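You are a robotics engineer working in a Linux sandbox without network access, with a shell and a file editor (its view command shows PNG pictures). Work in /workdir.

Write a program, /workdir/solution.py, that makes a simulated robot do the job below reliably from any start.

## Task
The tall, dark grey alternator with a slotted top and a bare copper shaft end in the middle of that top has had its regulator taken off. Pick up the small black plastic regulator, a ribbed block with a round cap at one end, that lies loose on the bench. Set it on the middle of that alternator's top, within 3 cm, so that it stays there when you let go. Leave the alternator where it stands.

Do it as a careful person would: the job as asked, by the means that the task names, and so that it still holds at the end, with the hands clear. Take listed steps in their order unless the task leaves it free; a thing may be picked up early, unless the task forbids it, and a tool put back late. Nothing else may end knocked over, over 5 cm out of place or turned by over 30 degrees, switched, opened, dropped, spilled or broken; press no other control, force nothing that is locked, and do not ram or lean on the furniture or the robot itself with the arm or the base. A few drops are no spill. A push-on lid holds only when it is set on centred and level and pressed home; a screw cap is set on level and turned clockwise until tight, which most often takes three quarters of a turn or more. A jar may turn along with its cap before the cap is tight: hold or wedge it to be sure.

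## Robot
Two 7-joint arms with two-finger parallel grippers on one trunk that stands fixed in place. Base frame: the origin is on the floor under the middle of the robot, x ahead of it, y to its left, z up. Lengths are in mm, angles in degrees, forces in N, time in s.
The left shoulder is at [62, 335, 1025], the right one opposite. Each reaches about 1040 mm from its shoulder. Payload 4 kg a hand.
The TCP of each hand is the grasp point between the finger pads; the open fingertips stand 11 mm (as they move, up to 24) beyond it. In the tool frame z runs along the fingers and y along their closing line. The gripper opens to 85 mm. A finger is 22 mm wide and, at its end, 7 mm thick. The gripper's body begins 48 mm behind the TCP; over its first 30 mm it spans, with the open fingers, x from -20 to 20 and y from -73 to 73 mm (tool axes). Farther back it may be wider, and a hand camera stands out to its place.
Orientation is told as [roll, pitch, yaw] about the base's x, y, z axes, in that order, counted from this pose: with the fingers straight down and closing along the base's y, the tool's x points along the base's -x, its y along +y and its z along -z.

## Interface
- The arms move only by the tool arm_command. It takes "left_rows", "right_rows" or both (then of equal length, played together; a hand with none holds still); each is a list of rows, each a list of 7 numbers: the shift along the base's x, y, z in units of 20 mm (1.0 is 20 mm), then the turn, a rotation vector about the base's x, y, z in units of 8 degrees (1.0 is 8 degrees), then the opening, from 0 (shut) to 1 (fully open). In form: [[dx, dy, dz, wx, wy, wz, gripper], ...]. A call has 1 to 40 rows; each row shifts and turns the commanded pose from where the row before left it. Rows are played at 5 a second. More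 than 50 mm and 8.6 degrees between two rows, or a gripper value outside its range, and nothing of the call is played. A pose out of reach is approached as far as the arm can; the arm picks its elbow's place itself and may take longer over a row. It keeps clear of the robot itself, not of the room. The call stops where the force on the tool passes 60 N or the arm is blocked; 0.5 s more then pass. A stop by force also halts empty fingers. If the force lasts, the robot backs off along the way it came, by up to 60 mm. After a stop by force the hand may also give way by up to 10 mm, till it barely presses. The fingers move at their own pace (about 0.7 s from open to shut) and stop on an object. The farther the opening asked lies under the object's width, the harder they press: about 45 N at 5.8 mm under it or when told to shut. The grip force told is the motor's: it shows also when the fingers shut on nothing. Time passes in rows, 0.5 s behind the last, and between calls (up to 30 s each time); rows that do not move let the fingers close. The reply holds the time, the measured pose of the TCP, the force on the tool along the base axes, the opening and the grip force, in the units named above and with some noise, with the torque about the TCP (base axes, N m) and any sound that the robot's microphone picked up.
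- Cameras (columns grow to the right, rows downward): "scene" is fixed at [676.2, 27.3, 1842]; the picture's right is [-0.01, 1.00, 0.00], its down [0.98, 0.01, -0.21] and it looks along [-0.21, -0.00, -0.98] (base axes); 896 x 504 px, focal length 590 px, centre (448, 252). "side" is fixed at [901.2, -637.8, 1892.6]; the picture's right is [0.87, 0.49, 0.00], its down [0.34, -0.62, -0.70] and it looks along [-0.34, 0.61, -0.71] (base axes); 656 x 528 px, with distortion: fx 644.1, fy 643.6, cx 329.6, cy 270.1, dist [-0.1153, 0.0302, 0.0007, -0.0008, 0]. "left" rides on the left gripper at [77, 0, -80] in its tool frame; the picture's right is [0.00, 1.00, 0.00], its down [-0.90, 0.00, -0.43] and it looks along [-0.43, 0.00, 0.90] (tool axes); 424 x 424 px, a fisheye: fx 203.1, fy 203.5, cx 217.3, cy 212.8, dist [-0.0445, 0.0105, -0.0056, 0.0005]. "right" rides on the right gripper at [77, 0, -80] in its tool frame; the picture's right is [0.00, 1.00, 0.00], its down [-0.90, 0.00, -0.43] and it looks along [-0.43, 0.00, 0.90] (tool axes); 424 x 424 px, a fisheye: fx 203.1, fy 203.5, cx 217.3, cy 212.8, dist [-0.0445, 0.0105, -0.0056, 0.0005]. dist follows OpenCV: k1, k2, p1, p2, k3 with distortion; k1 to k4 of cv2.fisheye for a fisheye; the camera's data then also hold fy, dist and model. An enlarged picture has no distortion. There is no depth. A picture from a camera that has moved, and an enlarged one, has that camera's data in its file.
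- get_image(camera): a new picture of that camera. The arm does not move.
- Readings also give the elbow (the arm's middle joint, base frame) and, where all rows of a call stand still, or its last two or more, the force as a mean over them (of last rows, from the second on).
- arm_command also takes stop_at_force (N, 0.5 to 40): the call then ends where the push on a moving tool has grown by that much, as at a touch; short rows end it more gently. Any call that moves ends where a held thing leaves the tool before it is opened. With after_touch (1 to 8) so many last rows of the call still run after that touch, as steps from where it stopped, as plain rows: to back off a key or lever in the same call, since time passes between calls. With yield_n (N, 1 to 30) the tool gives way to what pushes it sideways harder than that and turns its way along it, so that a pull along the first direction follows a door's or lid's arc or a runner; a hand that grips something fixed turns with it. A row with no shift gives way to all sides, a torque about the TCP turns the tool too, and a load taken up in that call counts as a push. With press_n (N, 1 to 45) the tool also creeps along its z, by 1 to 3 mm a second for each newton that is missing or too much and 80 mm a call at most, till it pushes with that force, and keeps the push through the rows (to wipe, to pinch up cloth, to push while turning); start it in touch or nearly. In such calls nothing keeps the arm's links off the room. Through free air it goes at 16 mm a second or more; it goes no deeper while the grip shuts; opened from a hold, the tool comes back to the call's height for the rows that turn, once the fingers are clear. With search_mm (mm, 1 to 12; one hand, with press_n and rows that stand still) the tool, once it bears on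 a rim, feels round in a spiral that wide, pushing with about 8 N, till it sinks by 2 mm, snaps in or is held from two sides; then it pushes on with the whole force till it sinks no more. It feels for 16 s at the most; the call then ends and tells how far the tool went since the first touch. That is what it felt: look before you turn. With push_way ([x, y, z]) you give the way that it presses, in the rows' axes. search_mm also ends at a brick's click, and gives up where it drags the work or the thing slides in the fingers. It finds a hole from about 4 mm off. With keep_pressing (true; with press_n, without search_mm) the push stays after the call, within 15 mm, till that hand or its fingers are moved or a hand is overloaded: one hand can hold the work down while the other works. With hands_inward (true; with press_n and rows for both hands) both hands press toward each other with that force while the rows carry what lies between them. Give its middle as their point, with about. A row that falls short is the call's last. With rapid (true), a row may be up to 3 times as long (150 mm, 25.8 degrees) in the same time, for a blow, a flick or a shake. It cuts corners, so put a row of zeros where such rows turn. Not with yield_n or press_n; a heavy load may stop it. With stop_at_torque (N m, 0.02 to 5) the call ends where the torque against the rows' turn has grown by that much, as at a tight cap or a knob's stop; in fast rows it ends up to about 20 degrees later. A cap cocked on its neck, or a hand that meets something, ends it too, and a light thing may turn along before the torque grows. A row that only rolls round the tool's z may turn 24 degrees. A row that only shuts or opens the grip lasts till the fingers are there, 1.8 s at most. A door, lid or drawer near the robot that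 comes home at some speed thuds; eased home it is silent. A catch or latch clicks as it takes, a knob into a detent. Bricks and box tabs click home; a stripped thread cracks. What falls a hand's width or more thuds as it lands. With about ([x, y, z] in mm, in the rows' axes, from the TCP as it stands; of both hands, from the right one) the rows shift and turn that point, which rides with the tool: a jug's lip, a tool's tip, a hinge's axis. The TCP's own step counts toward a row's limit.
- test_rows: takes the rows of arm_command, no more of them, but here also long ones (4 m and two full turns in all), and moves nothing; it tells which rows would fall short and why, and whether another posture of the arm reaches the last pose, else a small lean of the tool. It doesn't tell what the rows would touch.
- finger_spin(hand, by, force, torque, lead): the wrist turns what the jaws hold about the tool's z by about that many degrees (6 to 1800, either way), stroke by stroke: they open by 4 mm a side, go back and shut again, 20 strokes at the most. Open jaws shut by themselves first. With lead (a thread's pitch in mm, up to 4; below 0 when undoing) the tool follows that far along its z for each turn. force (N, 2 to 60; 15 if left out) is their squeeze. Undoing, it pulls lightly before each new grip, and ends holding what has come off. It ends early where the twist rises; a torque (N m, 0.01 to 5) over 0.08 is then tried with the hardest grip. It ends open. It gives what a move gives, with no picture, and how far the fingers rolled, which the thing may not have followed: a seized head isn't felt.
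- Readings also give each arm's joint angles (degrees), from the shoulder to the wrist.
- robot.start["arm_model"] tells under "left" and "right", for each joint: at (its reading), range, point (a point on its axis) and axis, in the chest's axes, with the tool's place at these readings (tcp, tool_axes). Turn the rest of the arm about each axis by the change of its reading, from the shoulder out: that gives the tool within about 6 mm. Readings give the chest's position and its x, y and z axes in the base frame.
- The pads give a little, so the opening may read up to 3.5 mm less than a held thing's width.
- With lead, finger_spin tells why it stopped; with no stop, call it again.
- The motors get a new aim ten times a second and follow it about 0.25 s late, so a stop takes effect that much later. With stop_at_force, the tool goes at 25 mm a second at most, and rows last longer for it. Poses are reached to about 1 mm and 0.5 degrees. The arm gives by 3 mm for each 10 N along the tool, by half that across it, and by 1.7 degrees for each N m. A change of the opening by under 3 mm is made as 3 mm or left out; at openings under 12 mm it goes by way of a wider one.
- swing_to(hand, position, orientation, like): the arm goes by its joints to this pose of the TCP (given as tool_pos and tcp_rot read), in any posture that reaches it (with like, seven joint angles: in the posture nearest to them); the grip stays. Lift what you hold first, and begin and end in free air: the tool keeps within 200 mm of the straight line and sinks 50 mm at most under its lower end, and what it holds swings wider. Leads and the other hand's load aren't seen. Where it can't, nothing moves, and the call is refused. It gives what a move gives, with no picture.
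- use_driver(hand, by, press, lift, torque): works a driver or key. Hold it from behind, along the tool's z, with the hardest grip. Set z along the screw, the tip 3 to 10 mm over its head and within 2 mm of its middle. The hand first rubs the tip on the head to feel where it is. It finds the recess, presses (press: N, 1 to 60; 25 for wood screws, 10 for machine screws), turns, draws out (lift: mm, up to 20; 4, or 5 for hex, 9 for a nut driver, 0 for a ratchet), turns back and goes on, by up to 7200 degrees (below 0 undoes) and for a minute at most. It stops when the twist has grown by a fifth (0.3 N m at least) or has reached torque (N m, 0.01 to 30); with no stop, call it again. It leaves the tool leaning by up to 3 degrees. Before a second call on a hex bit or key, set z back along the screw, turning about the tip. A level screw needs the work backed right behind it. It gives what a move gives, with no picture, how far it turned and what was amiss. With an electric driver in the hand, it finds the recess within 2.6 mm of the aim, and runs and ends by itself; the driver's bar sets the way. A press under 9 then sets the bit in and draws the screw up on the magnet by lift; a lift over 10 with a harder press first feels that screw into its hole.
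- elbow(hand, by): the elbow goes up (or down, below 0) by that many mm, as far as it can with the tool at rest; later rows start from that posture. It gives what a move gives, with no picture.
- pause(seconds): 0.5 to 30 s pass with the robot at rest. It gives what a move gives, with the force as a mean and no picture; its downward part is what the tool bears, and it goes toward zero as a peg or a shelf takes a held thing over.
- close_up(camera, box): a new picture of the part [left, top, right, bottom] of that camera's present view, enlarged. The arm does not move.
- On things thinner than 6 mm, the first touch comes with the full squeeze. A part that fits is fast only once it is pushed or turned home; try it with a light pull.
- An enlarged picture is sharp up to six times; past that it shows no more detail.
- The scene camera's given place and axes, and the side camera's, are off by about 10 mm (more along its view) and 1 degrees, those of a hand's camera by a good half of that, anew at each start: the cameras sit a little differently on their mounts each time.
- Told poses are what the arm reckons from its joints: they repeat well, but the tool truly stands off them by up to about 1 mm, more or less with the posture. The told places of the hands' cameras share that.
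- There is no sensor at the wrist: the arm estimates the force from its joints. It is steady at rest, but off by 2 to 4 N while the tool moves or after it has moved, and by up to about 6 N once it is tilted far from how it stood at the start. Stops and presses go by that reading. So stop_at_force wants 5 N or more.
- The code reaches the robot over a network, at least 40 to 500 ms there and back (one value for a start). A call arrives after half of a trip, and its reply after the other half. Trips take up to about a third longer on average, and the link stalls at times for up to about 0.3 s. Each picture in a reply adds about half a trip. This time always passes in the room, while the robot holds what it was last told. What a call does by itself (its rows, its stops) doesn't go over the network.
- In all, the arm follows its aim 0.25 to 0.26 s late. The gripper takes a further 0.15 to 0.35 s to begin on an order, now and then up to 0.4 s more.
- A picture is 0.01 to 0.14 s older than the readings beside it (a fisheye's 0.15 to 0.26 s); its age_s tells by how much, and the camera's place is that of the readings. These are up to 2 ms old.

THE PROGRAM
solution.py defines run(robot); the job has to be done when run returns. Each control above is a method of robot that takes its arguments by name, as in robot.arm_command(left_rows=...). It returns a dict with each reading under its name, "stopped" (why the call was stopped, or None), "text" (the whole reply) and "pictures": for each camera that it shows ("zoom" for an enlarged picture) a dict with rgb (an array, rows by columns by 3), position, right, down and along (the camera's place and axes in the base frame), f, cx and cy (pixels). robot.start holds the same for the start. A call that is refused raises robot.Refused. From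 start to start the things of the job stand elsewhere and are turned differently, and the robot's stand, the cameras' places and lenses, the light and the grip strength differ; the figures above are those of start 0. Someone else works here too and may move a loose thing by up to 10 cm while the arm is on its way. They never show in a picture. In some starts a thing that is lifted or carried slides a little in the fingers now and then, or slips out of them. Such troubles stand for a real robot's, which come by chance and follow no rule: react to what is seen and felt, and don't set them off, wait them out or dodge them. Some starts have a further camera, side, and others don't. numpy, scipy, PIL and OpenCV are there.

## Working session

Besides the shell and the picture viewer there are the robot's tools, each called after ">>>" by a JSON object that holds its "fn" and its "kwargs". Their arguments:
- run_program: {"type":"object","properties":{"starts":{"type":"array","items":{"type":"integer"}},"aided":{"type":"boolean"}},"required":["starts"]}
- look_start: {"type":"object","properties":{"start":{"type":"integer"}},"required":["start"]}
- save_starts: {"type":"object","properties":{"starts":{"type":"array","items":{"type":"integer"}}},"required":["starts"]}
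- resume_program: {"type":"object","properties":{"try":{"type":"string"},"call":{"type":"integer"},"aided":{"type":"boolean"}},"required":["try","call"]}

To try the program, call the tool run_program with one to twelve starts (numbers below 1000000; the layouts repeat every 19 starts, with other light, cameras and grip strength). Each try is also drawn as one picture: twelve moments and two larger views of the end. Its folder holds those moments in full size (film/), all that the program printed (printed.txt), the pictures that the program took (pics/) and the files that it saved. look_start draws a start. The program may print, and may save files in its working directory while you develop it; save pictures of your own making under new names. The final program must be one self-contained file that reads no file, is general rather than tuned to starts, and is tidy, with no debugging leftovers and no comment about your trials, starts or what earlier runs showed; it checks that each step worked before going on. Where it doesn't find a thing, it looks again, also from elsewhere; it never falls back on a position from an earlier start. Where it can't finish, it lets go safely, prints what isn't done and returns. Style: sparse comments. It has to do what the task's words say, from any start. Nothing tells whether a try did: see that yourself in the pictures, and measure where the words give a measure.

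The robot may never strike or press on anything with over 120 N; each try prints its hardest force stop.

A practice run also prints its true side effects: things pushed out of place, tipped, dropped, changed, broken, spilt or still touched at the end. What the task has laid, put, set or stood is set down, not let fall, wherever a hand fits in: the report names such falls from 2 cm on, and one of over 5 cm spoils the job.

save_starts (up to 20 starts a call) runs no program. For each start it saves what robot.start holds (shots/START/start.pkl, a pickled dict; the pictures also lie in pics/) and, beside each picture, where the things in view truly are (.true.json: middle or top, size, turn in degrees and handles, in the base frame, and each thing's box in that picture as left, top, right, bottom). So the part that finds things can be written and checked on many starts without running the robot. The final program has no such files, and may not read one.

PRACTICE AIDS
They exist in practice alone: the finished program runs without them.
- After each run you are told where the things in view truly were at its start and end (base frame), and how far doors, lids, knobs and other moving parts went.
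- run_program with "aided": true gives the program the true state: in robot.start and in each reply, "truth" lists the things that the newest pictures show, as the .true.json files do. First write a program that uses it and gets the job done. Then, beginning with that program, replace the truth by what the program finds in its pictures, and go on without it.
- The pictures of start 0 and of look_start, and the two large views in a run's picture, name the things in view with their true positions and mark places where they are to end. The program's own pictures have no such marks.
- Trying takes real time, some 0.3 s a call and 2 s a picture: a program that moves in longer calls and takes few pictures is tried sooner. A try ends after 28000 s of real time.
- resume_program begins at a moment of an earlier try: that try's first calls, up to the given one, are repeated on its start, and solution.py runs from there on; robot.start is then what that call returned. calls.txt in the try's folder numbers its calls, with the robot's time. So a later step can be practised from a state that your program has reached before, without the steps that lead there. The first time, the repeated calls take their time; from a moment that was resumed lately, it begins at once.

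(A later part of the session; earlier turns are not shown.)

View /workdir/pics/a.png

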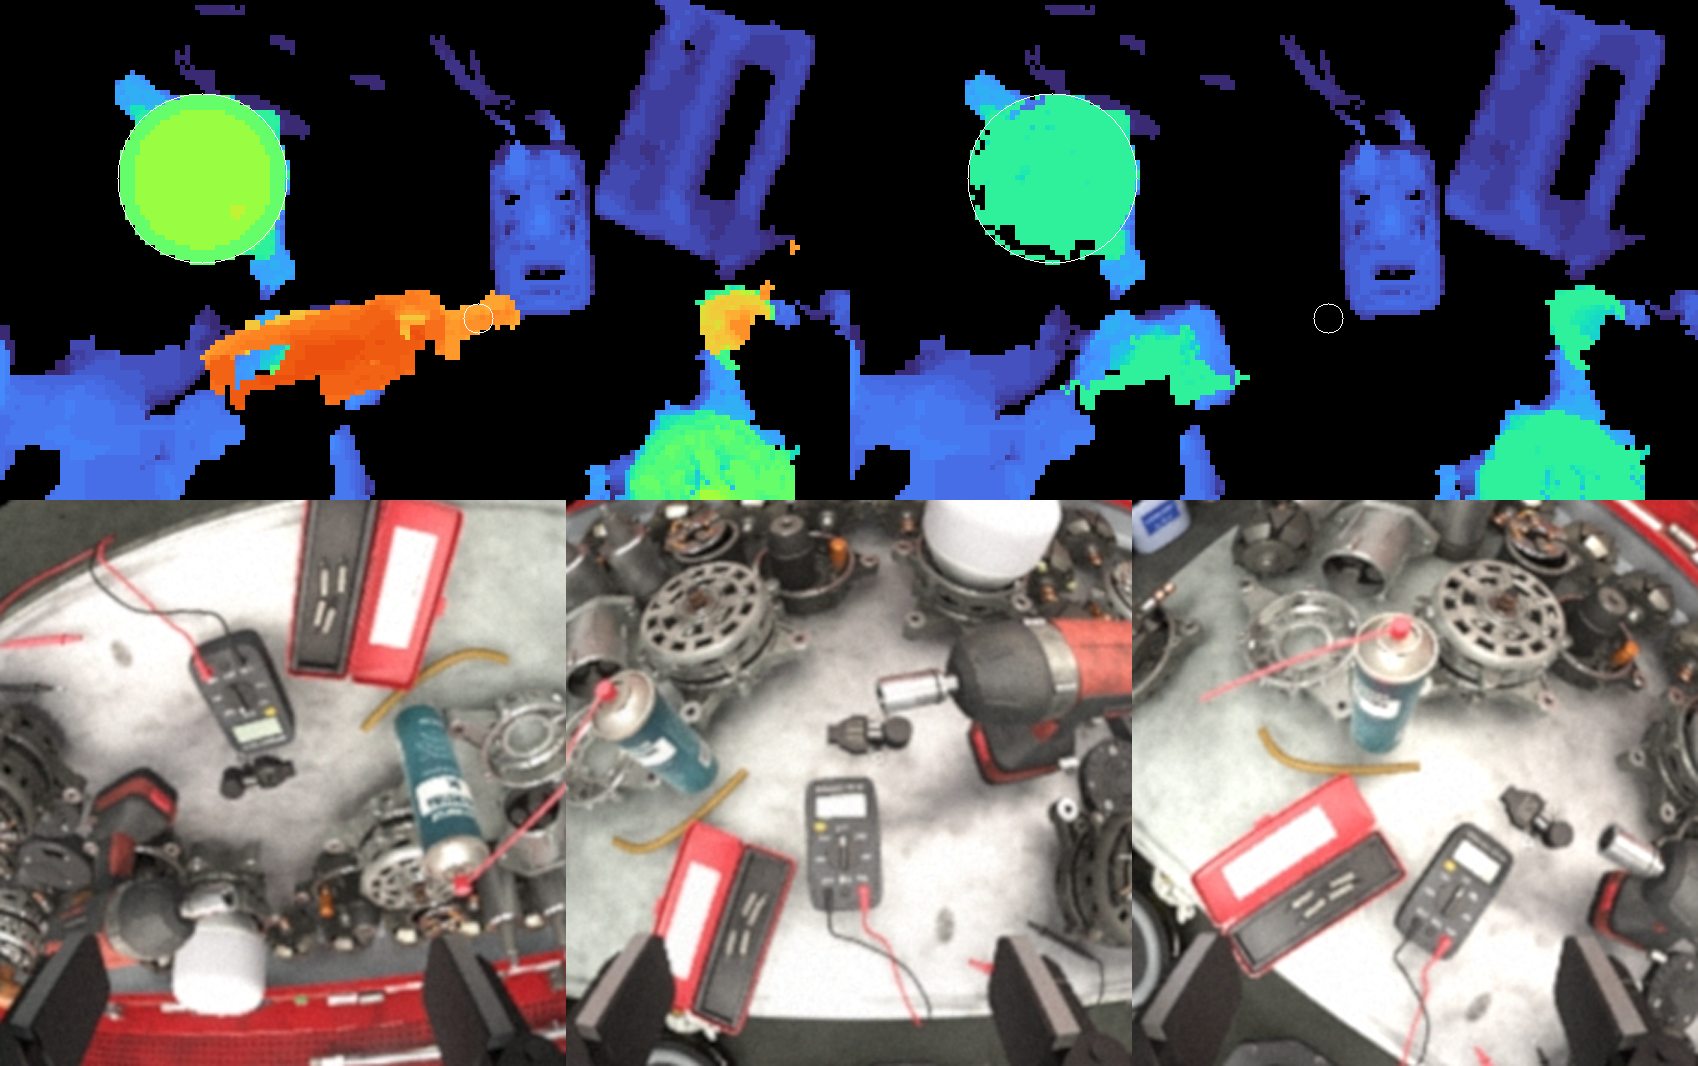

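```bash
cd /workdir; ls dev dev/src; cat dev/build.py; cat dev/src/1_geometry.py dev/src/2_pictures.py
```

```text
dev:
base.py
build.py
cal.py
cal_0.pkl
cal_1.pkl
cal_7.pkl
cal_o0.pkl
cal_o14.pkl
cal_o18.pkl
cal_o8.pkl
data.py
fu.py
g.py
mod.py
params.pkl
plantest.py
refine.py
room_o14.pkl
sol.py
src
st.py
vis.py

dev/src:
1_geometry.py
2_pictures.py
3_room.py
4_models.py
5_finding.py
6_planning.py
import glob,sys
out=sys.argv[1] if len(sys.argv)>1 else '/workdir/dev/sol.py'
open(out,'w').write(''.join(open(f).read() for f in sorted(glob.glob('/workdir/dev/src/*.py'))).rstrip()+'\n')
"""Sets the loose regulator on the middle of the dark alternator's top.

The hand camera surveys the bench. Its pictures give its own true mounting, a map of
the free space and the places of both parts. Lengths are in mm, angles in degrees.
"""
import functools
import itertools

import cv2
import numpy as np
from scipy import ndimage
from scipy.optimize import least_squares
from scipy.spatial import ConvexHull, cKDTree
from scipy.spatial.transform import Rotation

rng = np.random.default_rng(0)
norm = np.linalg.norm
UP = np.array([0.0, 0.0, 1.0])


class Trouble(Exception):
    """A step did not work."""


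# Geometry: a pose is a 4 x 4 matrix, or a stack of them.

def unit(v):
    return v / (norm(v, axis=-1, keepdims=True) + 1e-12)


def polar(radius, azimuth, z=0.0):
    a = np.radians(azimuth)
    return np.stack(np.broadcast_arrays(radius * np.cos(a), radius * np.sin(a), z), -1)


def pose(position=(0, 0, 0), rotvec=(0, 0, 0)):
    position, rotvec = np.broadcast_arrays(np.asarray(position, float), np.asarray(rotvec, float))
    T = np.zeros(position.shape[:-1] + (4, 4))
    T[..., :3, :3] = Rotation.from_rotvec(rotvec.copy(), degrees=True).as_matrix()
    T[..., :3, 3] = position
    T[..., 3, 3] = 1
    return T


def turn(axis, angle):
    return pose(rotvec=np.multiply.outer(angle, np.eye(3)["xyz".index(axis)]))


def frame(position, x, y, z):
    T = pose(position)
    T[:3, :3] = Rotation.from_matrix(np.column_stack([x, y, z])).as_matrix()
    return T


def inv(T):
    return np.linalg.inv(T)


def apply(T, points):
    return points @ np.swapaxes(T[..., :3, :3], -1, -2) + T[..., None, :3, 3]


def shifted(T, by):
    return pose(by) @ T


def turn_between(A, B):
    return Rotation.from_matrix(B[..., :3, :3] @ np.swapaxes(A[..., :3, :3], -1, -2)).as_rotvec(degrees=True)


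def between(A, B, share):
    """The poses that lie these shares of the way from A to B."""
    share = np.asarray(share, float)[..., None]
    T = pose(rotvec=share * turn_between(A, B)) @ A
    T[..., :3, 3] = A[:3, 3] + share * (B[:3, 3] - A[:3, 3])
    return T


def along(a, b, step):
    n = max(1, round(norm(b - a) / step))
    return a + np.outer((np.arange(n) + 0.5) / n, b - a)


class Prism:
    """A convex outline, drawn out along an axis from lo to hi."""

    def __init__(self, outline, lo, hi, axis=2, shine=0):
        self.shine = shine
        low, high = (np.insert(np.array(outline, float), axis, h, axis=1) for h in (lo, hi))
        self.corners = np.vstack([low, high])
        self.edges = [*zip(low, high), *zip(low, np.roll(low, 1, 0)), *zip(high, np.roll(high, 1, 0))]
        self.planes = np.unique(ConvexHull(self.corners).equations.round(4), axis=0)

    def skin(self, step):
        lo, hi = self.corners.min(0), self.corners.max(0)
        axes = [np.linspace(a, b, int(np.ceil((b - a) / step)) + 1) for a, b in zip(lo, hi)]
        grid = np.stack(np.meshgrid(*axes), -1).reshape(-1, 3)
        depth = grid @ self.planes[:, :3].T + self.planes[:, 3]
        face, depth = depth.argmax(1), depth.max(1)
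        faces = (grid - self.planes[face, :3] * depth[:, None])[(depth < 0.01) & (depth > -0.7 * step)]
        return thinned(np.vstack([self.corners, *(along(a, b, step) for a, b in self.edges), faces]), 0.8 * step)

    def hit(self, origin, rays):
        """How far each ray goes till it meets the prism, and the normal there."""
        slope = rays @ self.planes[:, :3].T + 1e-12
        reach = -(self.planes[:, :3] @ origin + self.planes[:, 3]) / slope
        entry = np.where(slope < 0, reach, -np.inf)
        near, far = entry.max(1), np.where(slope > 0, reach, np.inf).min(1)
        return np.where((near < far) & (near > 0), near, np.inf), self.planes[entry.argmax(1), :3]


def thinned(points, step):
    return points[np.unique(np.round(points / step), axis=0, return_index=True)[1]]


def skin(prisms, step):
    return np.vstack([p.skin(step) for p in prisms])


def gap(prisms, points):
    """About how far each point lies outside the prisms."""
    return np.min([(points @ p.planes[:, :3].T + p.planes[:, 3]).max(-1) for p in prisms], axis=0)


def rect(a0, a1, b0, b1):
    return [(a0, b0), (a1, b0), (a1, b1), (a0, b1)]


def disc(a, b, radius, sides=16):
    return polar(radius, np.arange(sides) * 360 / sides)[:, :2] + (a, b)


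# The hand, in the tool's frame.

CAMERA = frame([77, 0, -80], [0, 1, 0], [-0.9, 0, -0.43], [-0.43, 0, 0.9])
OPEN = 85.0
WRIST = np.array([0.0, 0.0, -310.0])
HAND = [Prism(rect(-20, 20, -38, 38), -105, -47), Prism(disc(0, 0, 40, 12), -280, -100),
        Prism(disc(0, 0, 48, 12), -355, -270), Prism(rect(-53, -28, -18, 18), -119, -81),
        Prism(rect(60, 98, -17, 17), -116, -76), Prism(rect(30, 70, -17, 17), -145, -100),
        Prism(rect(35, 81, -47, 47), -168, -143)]


def fingertip(width):
    """How far the fingertips stand beyond the TCP."""
    return np.sqrt(57.5 ** 2 - (width / 2 - 5.7) ** 2) - 33


def fingers(width):
    h, t = width / 2, fingertip(width)
    links = (([(h, t), (h + 8, t), (h + 9, t - 38), (h, t - 38)], 11),
             ([(h, t - 34), (h + 12, t - 32), (h + 31, t - 46), (h + 31, t - 56), (h, t - 50)], 14),
             ([(h + 31, t - 48), (69, -72), (69, -92), (10, -84), (h, t - 46)], 20))
    return [Prism(np.multiply(outline, (side, 1)), -x, x, axis=0) for outline, x in links for side in (1, -1)]


def leaning(azimuth, lean, spin):
    """The tool with its wrist leant toward the azimuth. At spin 0 the camera is on the low side."""
    return turn("z", azimuth) @ turn("y", lean) @ turn("x", 180) @ turn("z", spin)


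# Pictures

def sample(image, uv, outside=0.0):
    flat = np.ascontiguousarray(uv, "f4").reshape(-1, 2)
    rows = np.pad(flat, ((0, -len(flat) % 1024), (0, 0))).reshape(-1, 1024, 2)
    values = cv2.remap(image, rows, None, cv2.INTER_LINEAR, borderValue=(outside,) * 4)
    return values.reshape((-1,) + image.shape[2:])[:len(flat)].reshape(uv.shape[:-1] + image.shape[2:])


def blurred(image, sigma):
    return cv2.GaussianBlur(image, (0, 0), sigma)


class View:
    """A picture of the hand's camera, whole or enlarged."""

    def __init__(self, picture, width):
        self.rgb = np.asarray(picture["rgb"], "f4")
        self.grey = self.rgb.mean(2)
        self.log = np.log(self.grey + 20)
        self.focal = np.array([picture["f"], picture.get("fy", picture["f"])])
        self.centre = np.array([picture["cx"], picture["cy"]]) - 0.5
        self.bend = picture["dist"] if picture.get("model") == "fisheye" else None
        self.told = frame(*(picture[k] for k in ("position", "right", "down", "along")))
        self.tool = self.told @ inv(CAMERA)
        self.width = width
        self.mount(np.eye(4))

    def mount(self, offset):
        """Puts the camera that far off its told place, and masks what the hand hides."""
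        self.pose = self.told @ offset
        self.eye = self.pose[:3, 3]
        v, u = np.indices(self.grey.shape)
        self.rays = (self.bearings(np.dstack([u, v])) @ self.pose[:3, :3].T).astype("f4")
        free = np.ones(self.grey.shape, "u1")
        if self.bend is not None:
            free[np.hypot(u - u.mean(), v - v.mean()) > u.mean() - 8] = 0
        for part in fingers(self.width) + HAND[:1]:
            points = apply(inv(self.pose) @ self.tool, part.skin(8))
            points = points[unit(points)[:, 2] > 0.3]
            if len(points) > 2:
                cv2.fillConvexPoly(free, cv2.convexHull(self.pixels(points).astype("i4")), 0)
        self.free = cv2.erode(free, np.ones((5, 5), "u1")).astype("f4")
        return self

    def stretch(self, angle):
        return 1 + angle ** 2 * np.polyval(self.bend[::-1], angle ** 2)

    def pixels(self, points):
        xy, z = points[..., :2], points[..., 2:]
        if self.bend is None:
            return xy / np.maximum(z, 1.0) * self.focal + self.centre
        r = np.hypot(xy[..., :1], xy[..., 1:]) + 1e-9
        angle = np.minimum(np.arctan2(r, z), 1.3)
        return xy * (angle * self.stretch(angle) / r) * self.focal + self.centre

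    def project(self, points):
        return self.pixels((points - self.eye) @ self.pose[:3, :3])

    def bearings(self, uv):
        xy = (uv - self.centre) / self.focal
        if self.bend is None:
            return unit(np.insert(xy, 2, 1.0, axis=-1))
        angle = r = norm(xy, axis=-1, keepdims=True)
        for _ in range(5):
            angle = r / self.stretch(np.minimum(angle, 1.3))
        return np.concatenate([unit(xy) * np.sin(angle), np.cos(angle)], -1)

    def at(self, image, points, outside=0.0):
        return sample(image, self.project(points), outside)

    def scale(self, point):
        """Pixels to the mm there."""
        return self.focal[0] / norm(point - self.eye)


def features(view):
    image = cv2.resize((255 * (view.grey / 255) ** 0.7).astype("u1"), None, fx=2, fy=2, interpolation=cv2.INTER_CUBIC)
    mask = cv2.resize(cv2.erode(view.free, np.ones((9, 9))), None, fx=2, fy=2).astype("u1")
    points, marks = cv2.SIFT_create(3000, contrastThreshold=0.015, enable_precise_upscale=True).detectAndCompute(image, mask)
    if len(points) < 2:
        return np.zeros((2, 3)), np.zeros((2, 128))
    return view.bearings(np.array([p.pt for p in points]) / 2 - 0.25), np.sqrt(marks / marks.sum(1, keepdims=True))


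def matches(views):
    """Features seen twice: the two views' numbers and the two bearings."""
    found, pairs = [features(v) for v in views], []
    for i, j in itertools.combinations(range(len(views)), 2):
        unlike = 1 - found[i][1] @ found[j][1].T
        best, two = unlike.argmin(1), np.partition(unlike, 1, axis=1)
        good = (unlike.argmin(0)[best] == np.arange(len(best))) & (two[:, 0] < 0.6 * two[:, 1])
        a, b = found[i][0][good], found[j][0][best[good]]
        ray_a, ray_b = a @ views[i].told[:3, :3].T, b @ views[j].told[:3, :3].T
        off_plane = (unit(np.cross(views[j].eye - views[i].eye, ray_a)) * ray_b).sum(1)
        good = (np.abs(off_plane) < 0.06) & ((ray_a * ray_b).sum(1) < 0.998)
        pairs.append((np.full(good.sum(), i), np.full(good.sum(), j), a[good], b[good]))
    return [np.concatenate(column) for column in zip(*pairs)]


def calibrate(views):
    """Finds the camera's offset on its mount, at which matched rays meet. Returns it and those points."""
    first, second, a, b = matches(views)
    if len(a) < 200:
        raise Trouble("the pictures have too little in common")
    told = np.array([v.told for v in views])

    def offsets(x):
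        own = x[:6] + (x[6:].reshape(-1, 6) if len(x) > 6 else 0)
        return pose(own[..., :3], own[..., 3:])

    def rays(x):
        T = told @ offsets(x)
        return (T[first, :3, 3], np.einsum("nij,nj->ni", T[first, :3, :3], a),
                T[second, :3, 3], np.einsum("nij,nj->ni", T[second, :3, :3], b))

    def miss(x):
        p, u, q, v = rays(x)
        m, n = np.cross(q - p, u), np.cross(q - p, v)
        return views[0].focal[0] * (m * v).sum(1) / np.sqrt((m * m + n * n).sum(1))

    def weighed(x):
        e = miss(x) / 0.3
        return np.r_[np.sign(e) * np.sqrt(np.log1p(e * e)), x / spread]

    x = np.zeros(6)
    for scale in (2.0, 0.5):
        x = least_squares(lambda y: np.r_[miss(y), y / np.repeat([20, 2], 3)], x, loss="cauchy", f_scale=scale).x
    good = np.abs(miss(x)) < 1
    first, second, a, b = first[good], second[good], a[good], b[good]
    spread = np.r_[np.repeat([6, 0.7], 3), np.tile(np.repeat([0.4, 0.06], 3), len(views))]
    x = least_squares(weighed, np.r_[x, np.zeros(6 * len(views))], ftol=1e-4).x
    for view, offset in zip(views, offsets(x)):
        view.mount(offset)
    p, u, q, v = rays(x)
    n = np.cross(u, v)
    points = p + u * ((np.cross(q - p, v) * n).sum(1) / (n * n).sum(1))[:, None]
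    return offsets(x[:6]), points[norm(n, axis=1) > 0.2]
```

```bash
cd /workdir; cat dev/src/3_room.py dev/src/4_models.py
```

```text
# The room

def grid(xs, ys, z):
    return np.stack(np.broadcast_arrays(xs[:, None], ys[None, :], z), -1)


def ranges(view, others, heights):
    """How far off the thing in each pixel is: the level plane at which the views agree best."""
    def mean(image, size=7):
        return cv2.blur(image, (size, size))

    def texture(v):
        without_red = np.log(v.rgb[..., 1:].mean(2) + 20)
        return blurred(without_red, 0.7) - blurred(without_red, 4)

    shape = view.grey.shape[::-1]
    drop = np.maximum(-view.rays[..., 2], 0.15)
    slopes = cv2.resize(view.rays / drop[..., None], None, fx=0.25, fy=0.25)
    a, textures = texture(view), [texture(v) for v in others]
    noise = 0.02 ** 2
    mean_a = mean(a)
    spread_a = np.abs(mean(a * a) - mean_a ** 2) + noise
    scores = []
    for z in heights:
        best = [np.zeros_like(a)] * 3
        for other, image in zip(others, textures):
            uv = cv2.resize(other.project(view.eye + slopes * (view.eye[2] - z)).astype("f4"), shape)
            b = cv2.remap(image, uv, None, cv2.INTER_LINEAR)
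            mean_b = mean(b)
            alike = (mean(a * b) - mean_a * mean_b) / np.sqrt(spread_a * (np.abs(mean(b * b) - mean_b ** 2) + noise))
            alike = mean(alike * cv2.remap(other.free, uv, None, cv2.INTER_NEAREST), 3)
            for k in range(3):
                best[k], alike = np.maximum(best[k], alike), np.minimum(best[k], alike)
        scores.append(sum(best) / 3)
    scores = np.array(scores)
    k = np.clip(scores.argmax(0), 1, len(heights) - 2)
    lo, mid, hi = (np.take_along_axis(scores, k[None] + d, 0)[0] for d in (-1, 0, 1))
    z = heights[k] + (heights[1] - heights[0]) * np.clip((hi - lo) / np.maximum(4 * mid - 2 * hi - 2 * lo, 1e-4), -0.5, 0.5)
    return np.where((mid > 0.5) & (view.free > 0) & (drop > 0.3), (view.eye[2] - z) / drop, np.nan).astype("f4")


def agreed_ranges(views, heights):
    """Each view's ranges, where three more views bear them out."""
    found = [ranges(v, sorted(views, key=lambda o: norm(o.eye - v.eye))[1:7], heights) for v in views]
    kept = []
    for view, own in zip(views, found):
        known = np.isfinite(own)
        points = view.eye + view.rays[known] * own[known, None]
        votes = sum(np.abs(v.at(r, points, np.nan) - norm(points - v.eye, axis=1)) < 5
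                    for v, r in zip(views, found) if v is not view)
        known[known] = votes >= 3
        kept.append(np.where(known, own, np.nan))
    return kept


def plain(view):
    """The pixels that look like the bare bench top: light, even and without colour."""
    grey, colour = blurred(view.grey, 0.7), blurred(view.rgb, 0.7)
    below = (view.free > 0) & (view.rays[..., 2] < -0.7)
    level = np.percentile(grey[below], 85)
    colour = colour / np.median(colour[below & (grey >= level)], axis=0)
    neutral = np.ptp(colour, axis=2) < 0.2 * colour.max(2)
    even = np.hypot(*np.gradient(np.log(grey + 25))) < 0.06
    return ((grey > 0.5 * level) & neutral & even & (view.rays[..., 2] < -0.3)) * view.free


def bare_ranges(views, masks, bench):
    """Each view's ranges to the bench top, where it and two more see that bare."""
    found = []
    for view, mask in zip(views, masks):
        reach = (bench - view.eye[2]) / np.minimum(view.rays[..., 2], -0.3)
        votes = sum(v.at(m, view.eye + view.rays * reach[..., None]) for v, m in zip(views, masks))
        found.append(np.where((mask > 0) & (votes > 2.5), reach, np.nan).astype("f4"))
    return found


class Room:
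    """The bench's height and a grid of what stands on it."""
    CELL = 4.0

    def __init__(self, views, heights):
        lowest = np.percentile(heights[heights > np.median(heights) - 200], 5)
        measured = agreed_ranges(views, np.arange(lowest - 20, lowest + 280, 4.0))
        clouds = [v.eye + v.rays * r[..., None] for v, r in zip(views, measured)]
        masks = [plain(v) for v in views]
        levels = np.concatenate([c[(m > 0) & np.isfinite(r), 2] for c, m, r in zip(clouds, masks, measured)])
        counts, edges = np.histogram(levels, np.arange(lowest - 20, lowest + 20, 0.5))
        self.bench = edges[ndimage.gaussian_filter1d(counts.astype(float), 2).argmax()] + 0.25
        bare = bare_ranges(views, masks, self.bench)

        self.corner, shape = np.array([350, -450, self.bench + 5]), np.array([190, 290, 80])
        points = np.vstack([c[np.isfinite(r) & np.isnan(b)] for c, r, b in zip(clouds, measured, bare)])
        hits = self.counted(points, shape)
        hits *= ndimage.uniform_filter(hits, 3) * 27 >= 10
        # Whatever lies under a seen surface is solid, unless the views look through it.
        roof = (hits > 0) | ndimage.binary_closing(hits > 0, np.ones((7, 7, 1)))
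        self.solid = np.maximum.accumulate(roof[..., ::-1], axis=2)[..., ::-1].copy()
        points = self.points()
        through = sum(v.at(np.where(np.isnan(b), r - 10, b), points, np.nan) > norm(points - v.eye, axis=1)
                      for v, r, b in zip(views, measured, bare))
        support = ndimage.maximum_filter1d(hits, 5, axis=2, origin=-2)
        self.solid[self.solid] = through < 2 + support[self.solid] / 2
        self.update()

    def counted(self, points, shape):
        cells = np.floor((points - self.corner) / self.CELL).astype(int)
        counts = np.zeros(shape, "f4")
        np.add.at(counts, tuple(cells[((cells >= 0) & (cells < shape)).all(1)].T), 1)
        return counts

    def points(self):
        return self.corner + (np.argwhere(self.solid) + 0.5) * self.CELL

    def update(self):
        labels, _ = ndimage.label(self.solid, np.ones((3, 3, 3)))
        self.solid &= (np.bincount(labels.ravel()) >= 12)[labels]
        self.distance = (ndimage.distance_transform_edt(~self.solid) * self.CELL).astype("f4")

    def replace(self, T, prisms, margin, others=()):
        """Frees the cells about the prisms at pose T, and fills in the others."""
        self.solid[self.solid] = gap(prisms, apply(inv(T), self.points())) > margin
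        if others:
            self.solid |= self.counted(apply(T, skin(others, 3)), self.solid.shape) > 0
        self.update()

    def gap(self, points):
        cells = np.moveaxis((points - self.corner) / self.CELL - 0.5, -1, 0)
        return ndimage.map_coordinates(self.distance, cells, order=1, mode="nearest")

    def tops(self):
        """The height of each column over the bench."""
        return (self.solid * (5 + self.CELL * np.arange(1, self.solid.shape[2] + 1, dtype="f4"))).max(2)

    def shows(self, view, point):
        """Whether nothing hides the point from that view."""
        sight = along(point + 35 * unit(view.eye - point), view.eye, 5)
        return view.at(view.free, point[None])[0] > 0.9 and self.gap(sight).min() > 3


# The two parts, and how their edges are fitted to pictures

class Model:
    """Prisms that are dark (shine 0), grey (1) or bright metal (2)."""

    def __init__(self, parts):
        self.parts = parts
        edges = [edge for part in parts for edge in part.edges]
        pieces = [along(a, b, 2.0) for a, b in edges]
        self.points = np.vstack(pieces)
        self.ways = np.repeat([unit(b - a) for a, b in edges], [len(p) for p in pieces], axis=0)

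    def seen(self, eye, points):
        rays = unit(points - eye)
        depths, normals = zip(*(part.hit(eye, rays) for part in self.parts))
        first, each = np.argmin(depths, 0), np.arange(len(rays))
        depth = np.minimum(np.array(depths)[first, each], 1e4)
        shine = np.where(depth < 1e4, np.array([part.shine for part in self.parts])[first], 1.6)
        return depth, np.array(normals)[first, each], shine

    def edges(self, T, view):
        """Visible edge points, the way across each toward its brighter side, and how sure that is."""
        eye = apply(inv(T), view.eye[None])[0]
        across = unit(np.cross(self.points - eye, self.ways))
        (d0, n0, s0), (d1, n1, s1) = (self.seen(eye, self.points + k * across) for k in (-0.1, 0.1))
        sure = np.abs(s1 - s0) > 0.5
        sharp = sure | (np.abs(d1 - d0) > 2) | ((n0 * n1).sum(1) < 0.8)
        keep = sharp & (np.abs(np.minimum(d0, d1) - norm(self.points - eye, axis=1)) < 1.5)
        keep &= view.at(view.free, apply(T, self.points)) > 0.9
        return self.points[keep], (across * np.where(s1 < s0, -1, 1)[:, None])[keep], sure[keep]

    def contrast(self, T, tries, view, reach):
        """How well the picture's light and dark agree, that far either side of the edges, for poses near T."""
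        points, across, sure = self.edges(T, view)
        if sure.sum() < 30:
            return np.zeros(tries.shape[:-2])
        pixel = 1 / view.scale(T[:3, 3])
        reach = max(reach, pixel)
        image = blurred(view.log, 0.4 * reach / pixel)
        dark, light = (view.at(image, apply(tries, (points + k * across)[sure]), np.nan) for k in (-reach, reach))
        return np.nan_to_num(np.tanh((light - dark) / 0.3)).mean(-1)

    def score(self, T, views):
        return float(np.mean([self.contrast(T, T, view, 1.0) for view in views]))

    def steps(self, T, view, coarse):
        """For each edge point: how a change of pose moves it, and the steps in brightness found across it."""
        points, across, sure = self.edges(T, view)
        scale = view.scale(T[:3, 3])
        size = max(1 / scale, 0.3 * coarse)
        line = np.arange(-7, 7.1, 0.5) * size
        probes = apply(T, points[:, None] + line[:, None] * across[:, None])
        profile = view.at(blurred(view.grey, 0.6 * size * scale), probes, np.nan) if len(points) else probes[..., 0]
        slope = np.nan_to_num(profile[:, 2:] - profile[:, :-2]) / (np.nan_to_num(profile).mean(1, keepdims=True) + 20)
        slope = np.where(sure[:, None], np.maximum(slope, 0), 0.5 * np.abs(slope))
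        a, b, c = slope[:, :-2], slope[:, 1:-1], slope[:, 2:]
        place = line[2:-2] + 0.25 * size * np.clip((c - a) / np.maximum(2 * b - a - c, 1e-6), -1, 1)
        strength = ((b > a) & (b >= c)) * b ** 2 / (b ** 2 + 0.05 ** 2) * np.where(sure, 1, 0.5)[:, None]
        moves = np.hstack([across, np.radians(np.cross(points, across))])
        return moves, place, strength, np.full(len(points), size)

    def fit(self, T, views, spread, stages=(3, 2, 1, 1)):
        """The pose near T that suits the pictures. Spread: how far T may be off, in its own axes."""
        gone, prior = np.zeros(6), np.diag(np.power(spread, -2.0))
        for coarse in stages:
            moves, place, strength, size = (np.concatenate(c) for c in zip(*(self.steps(T, v, coarse) for v in views)))
            x = np.zeros(6)
            for slack in np.geomspace(3, 1, 8):
                pull = strength * np.exp(-0.5 * ((place - (moves @ x)[:, None]) / (slack * size[:, None])) ** 2)
                aim = (pull * place).sum(1) / (pull.sum(1) + 1e-9)
                weighed = moves.T * (pull.sum(1) / (pull.sum(1) + 0.3) / (4 * size) ** 2)
                x = np.linalg.solve(weighed @ moves + prior, weighed @ aim - prior @ gone)
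            gone += x
            T = T @ pose(x[:3], x[3:])
        return T

    def search(self, T, views, spread):
        """Like fit, but from several likely poses. Returns the best one and its score."""
        off = rng.uniform(-1.5, 1.5, (1500, 6)) * spread
        tries = T @ pose(off[:, :3], off[:, 3:])
        order = np.argsort(-sum(self.contrast(T, tries, view, 2.5) for view in views))
        found = [self.fit(start, views, spread) for start in (T, *tries[order[:3]])]
        scores = [self.score(each, views) for each in found]
        best = np.argmax(np.add(scores, [0.02, 0, 0, 0]))
        return found[best], scores[best]


def pin(radius, azimuth, size, lo, hi, shine=0, sides=10):
    return Prism(disc(*polar(radius, azimuth)[:2], size, sides), lo, hi, shine=shine)


# The regulator's origin is under its middle; y points to the cap.
CAP = Prism(disc(0, 28.7, 14.5, 24), 0, 28)
BODY = Prism([(19.2, -1.2), (21.2, -15.4), (12.2, -31.5), (-12.2, -31.5), (-21.2, -15.4), (-19.2, -1.2)], 0, 15)
REGULATOR = Model([
    CAP, BODY,
    Prism([(-10, 0), (10, 0), (10, 19.8), (8, 22.4), (-8, 22.4), (-10, 19.8)], -6.3, 14.1, axis=1),
    Prism(rect(-9.3, 9.3, -43.2, -30), 3, 14.6), Prism(rect(-19, 19, 4.4, 13.5), 0, 2),
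    Prism(rect(-11.6, 11.6, -22.5, -6.3), 14, 16.8, shine=1),
    *(Prism(rect(x - 0.6, x + 0.6, -21.8, -6.3), 16, 19.2) for x in np.arange(-2, 3) * 4.6),
    *(Prism(rect(x - 1.3, x + 1.3, -1.2, 10.6), 21.5, 22.7, shine=2) for x in (-5.1, 5.1)),
    *(Prism(disc(x, 9, 5.7, 12), 0, 2, shine=2) for x in (-24, 24))])

# The alternator's origin is on its shaft end; x points to the middle of the rectifier plate.
HEIGHT = 143.0
DIODES = [(33.2, a) for a in (17, 51, 84.5, -17, -51, -84.5)]
BOLTS = [(44.7, a) for a in (98, -32.6, -98)]
STUD = (38.2, 35)
ALTERNATOR = Model([
    pin(0, 0, 65, -120, -42, sides=32), pin(0, 0, 58.3, -50, -24.2, sides=32),
    pin(0, 0, 6.8, -3, 0, sides=12), pin(0, 0, 7.6, -20, -1.4, 2, 12),
    pin(0, 0, 13.6, -30, -23.8, 2, 16), pin(0, 0, 12, -30, -23.6, 0, 16),
    *(pin(*place, 3.7, -9.3, -8.3, 2) for place in DIODES), *(pin(*place, 3.3, -8.2, -7.2, 2) for place in BOLTS),
    *(pin(30.5, a, 5.8, -15.4, -14.4, 2) for a in (-129.5, 129.5)), *(pin(30.5, a, 2.9, -15, -14.2) for a in (-129.5, 129.5)),
    pin(*STUD, 3.3, -3, 9, 2)])
```

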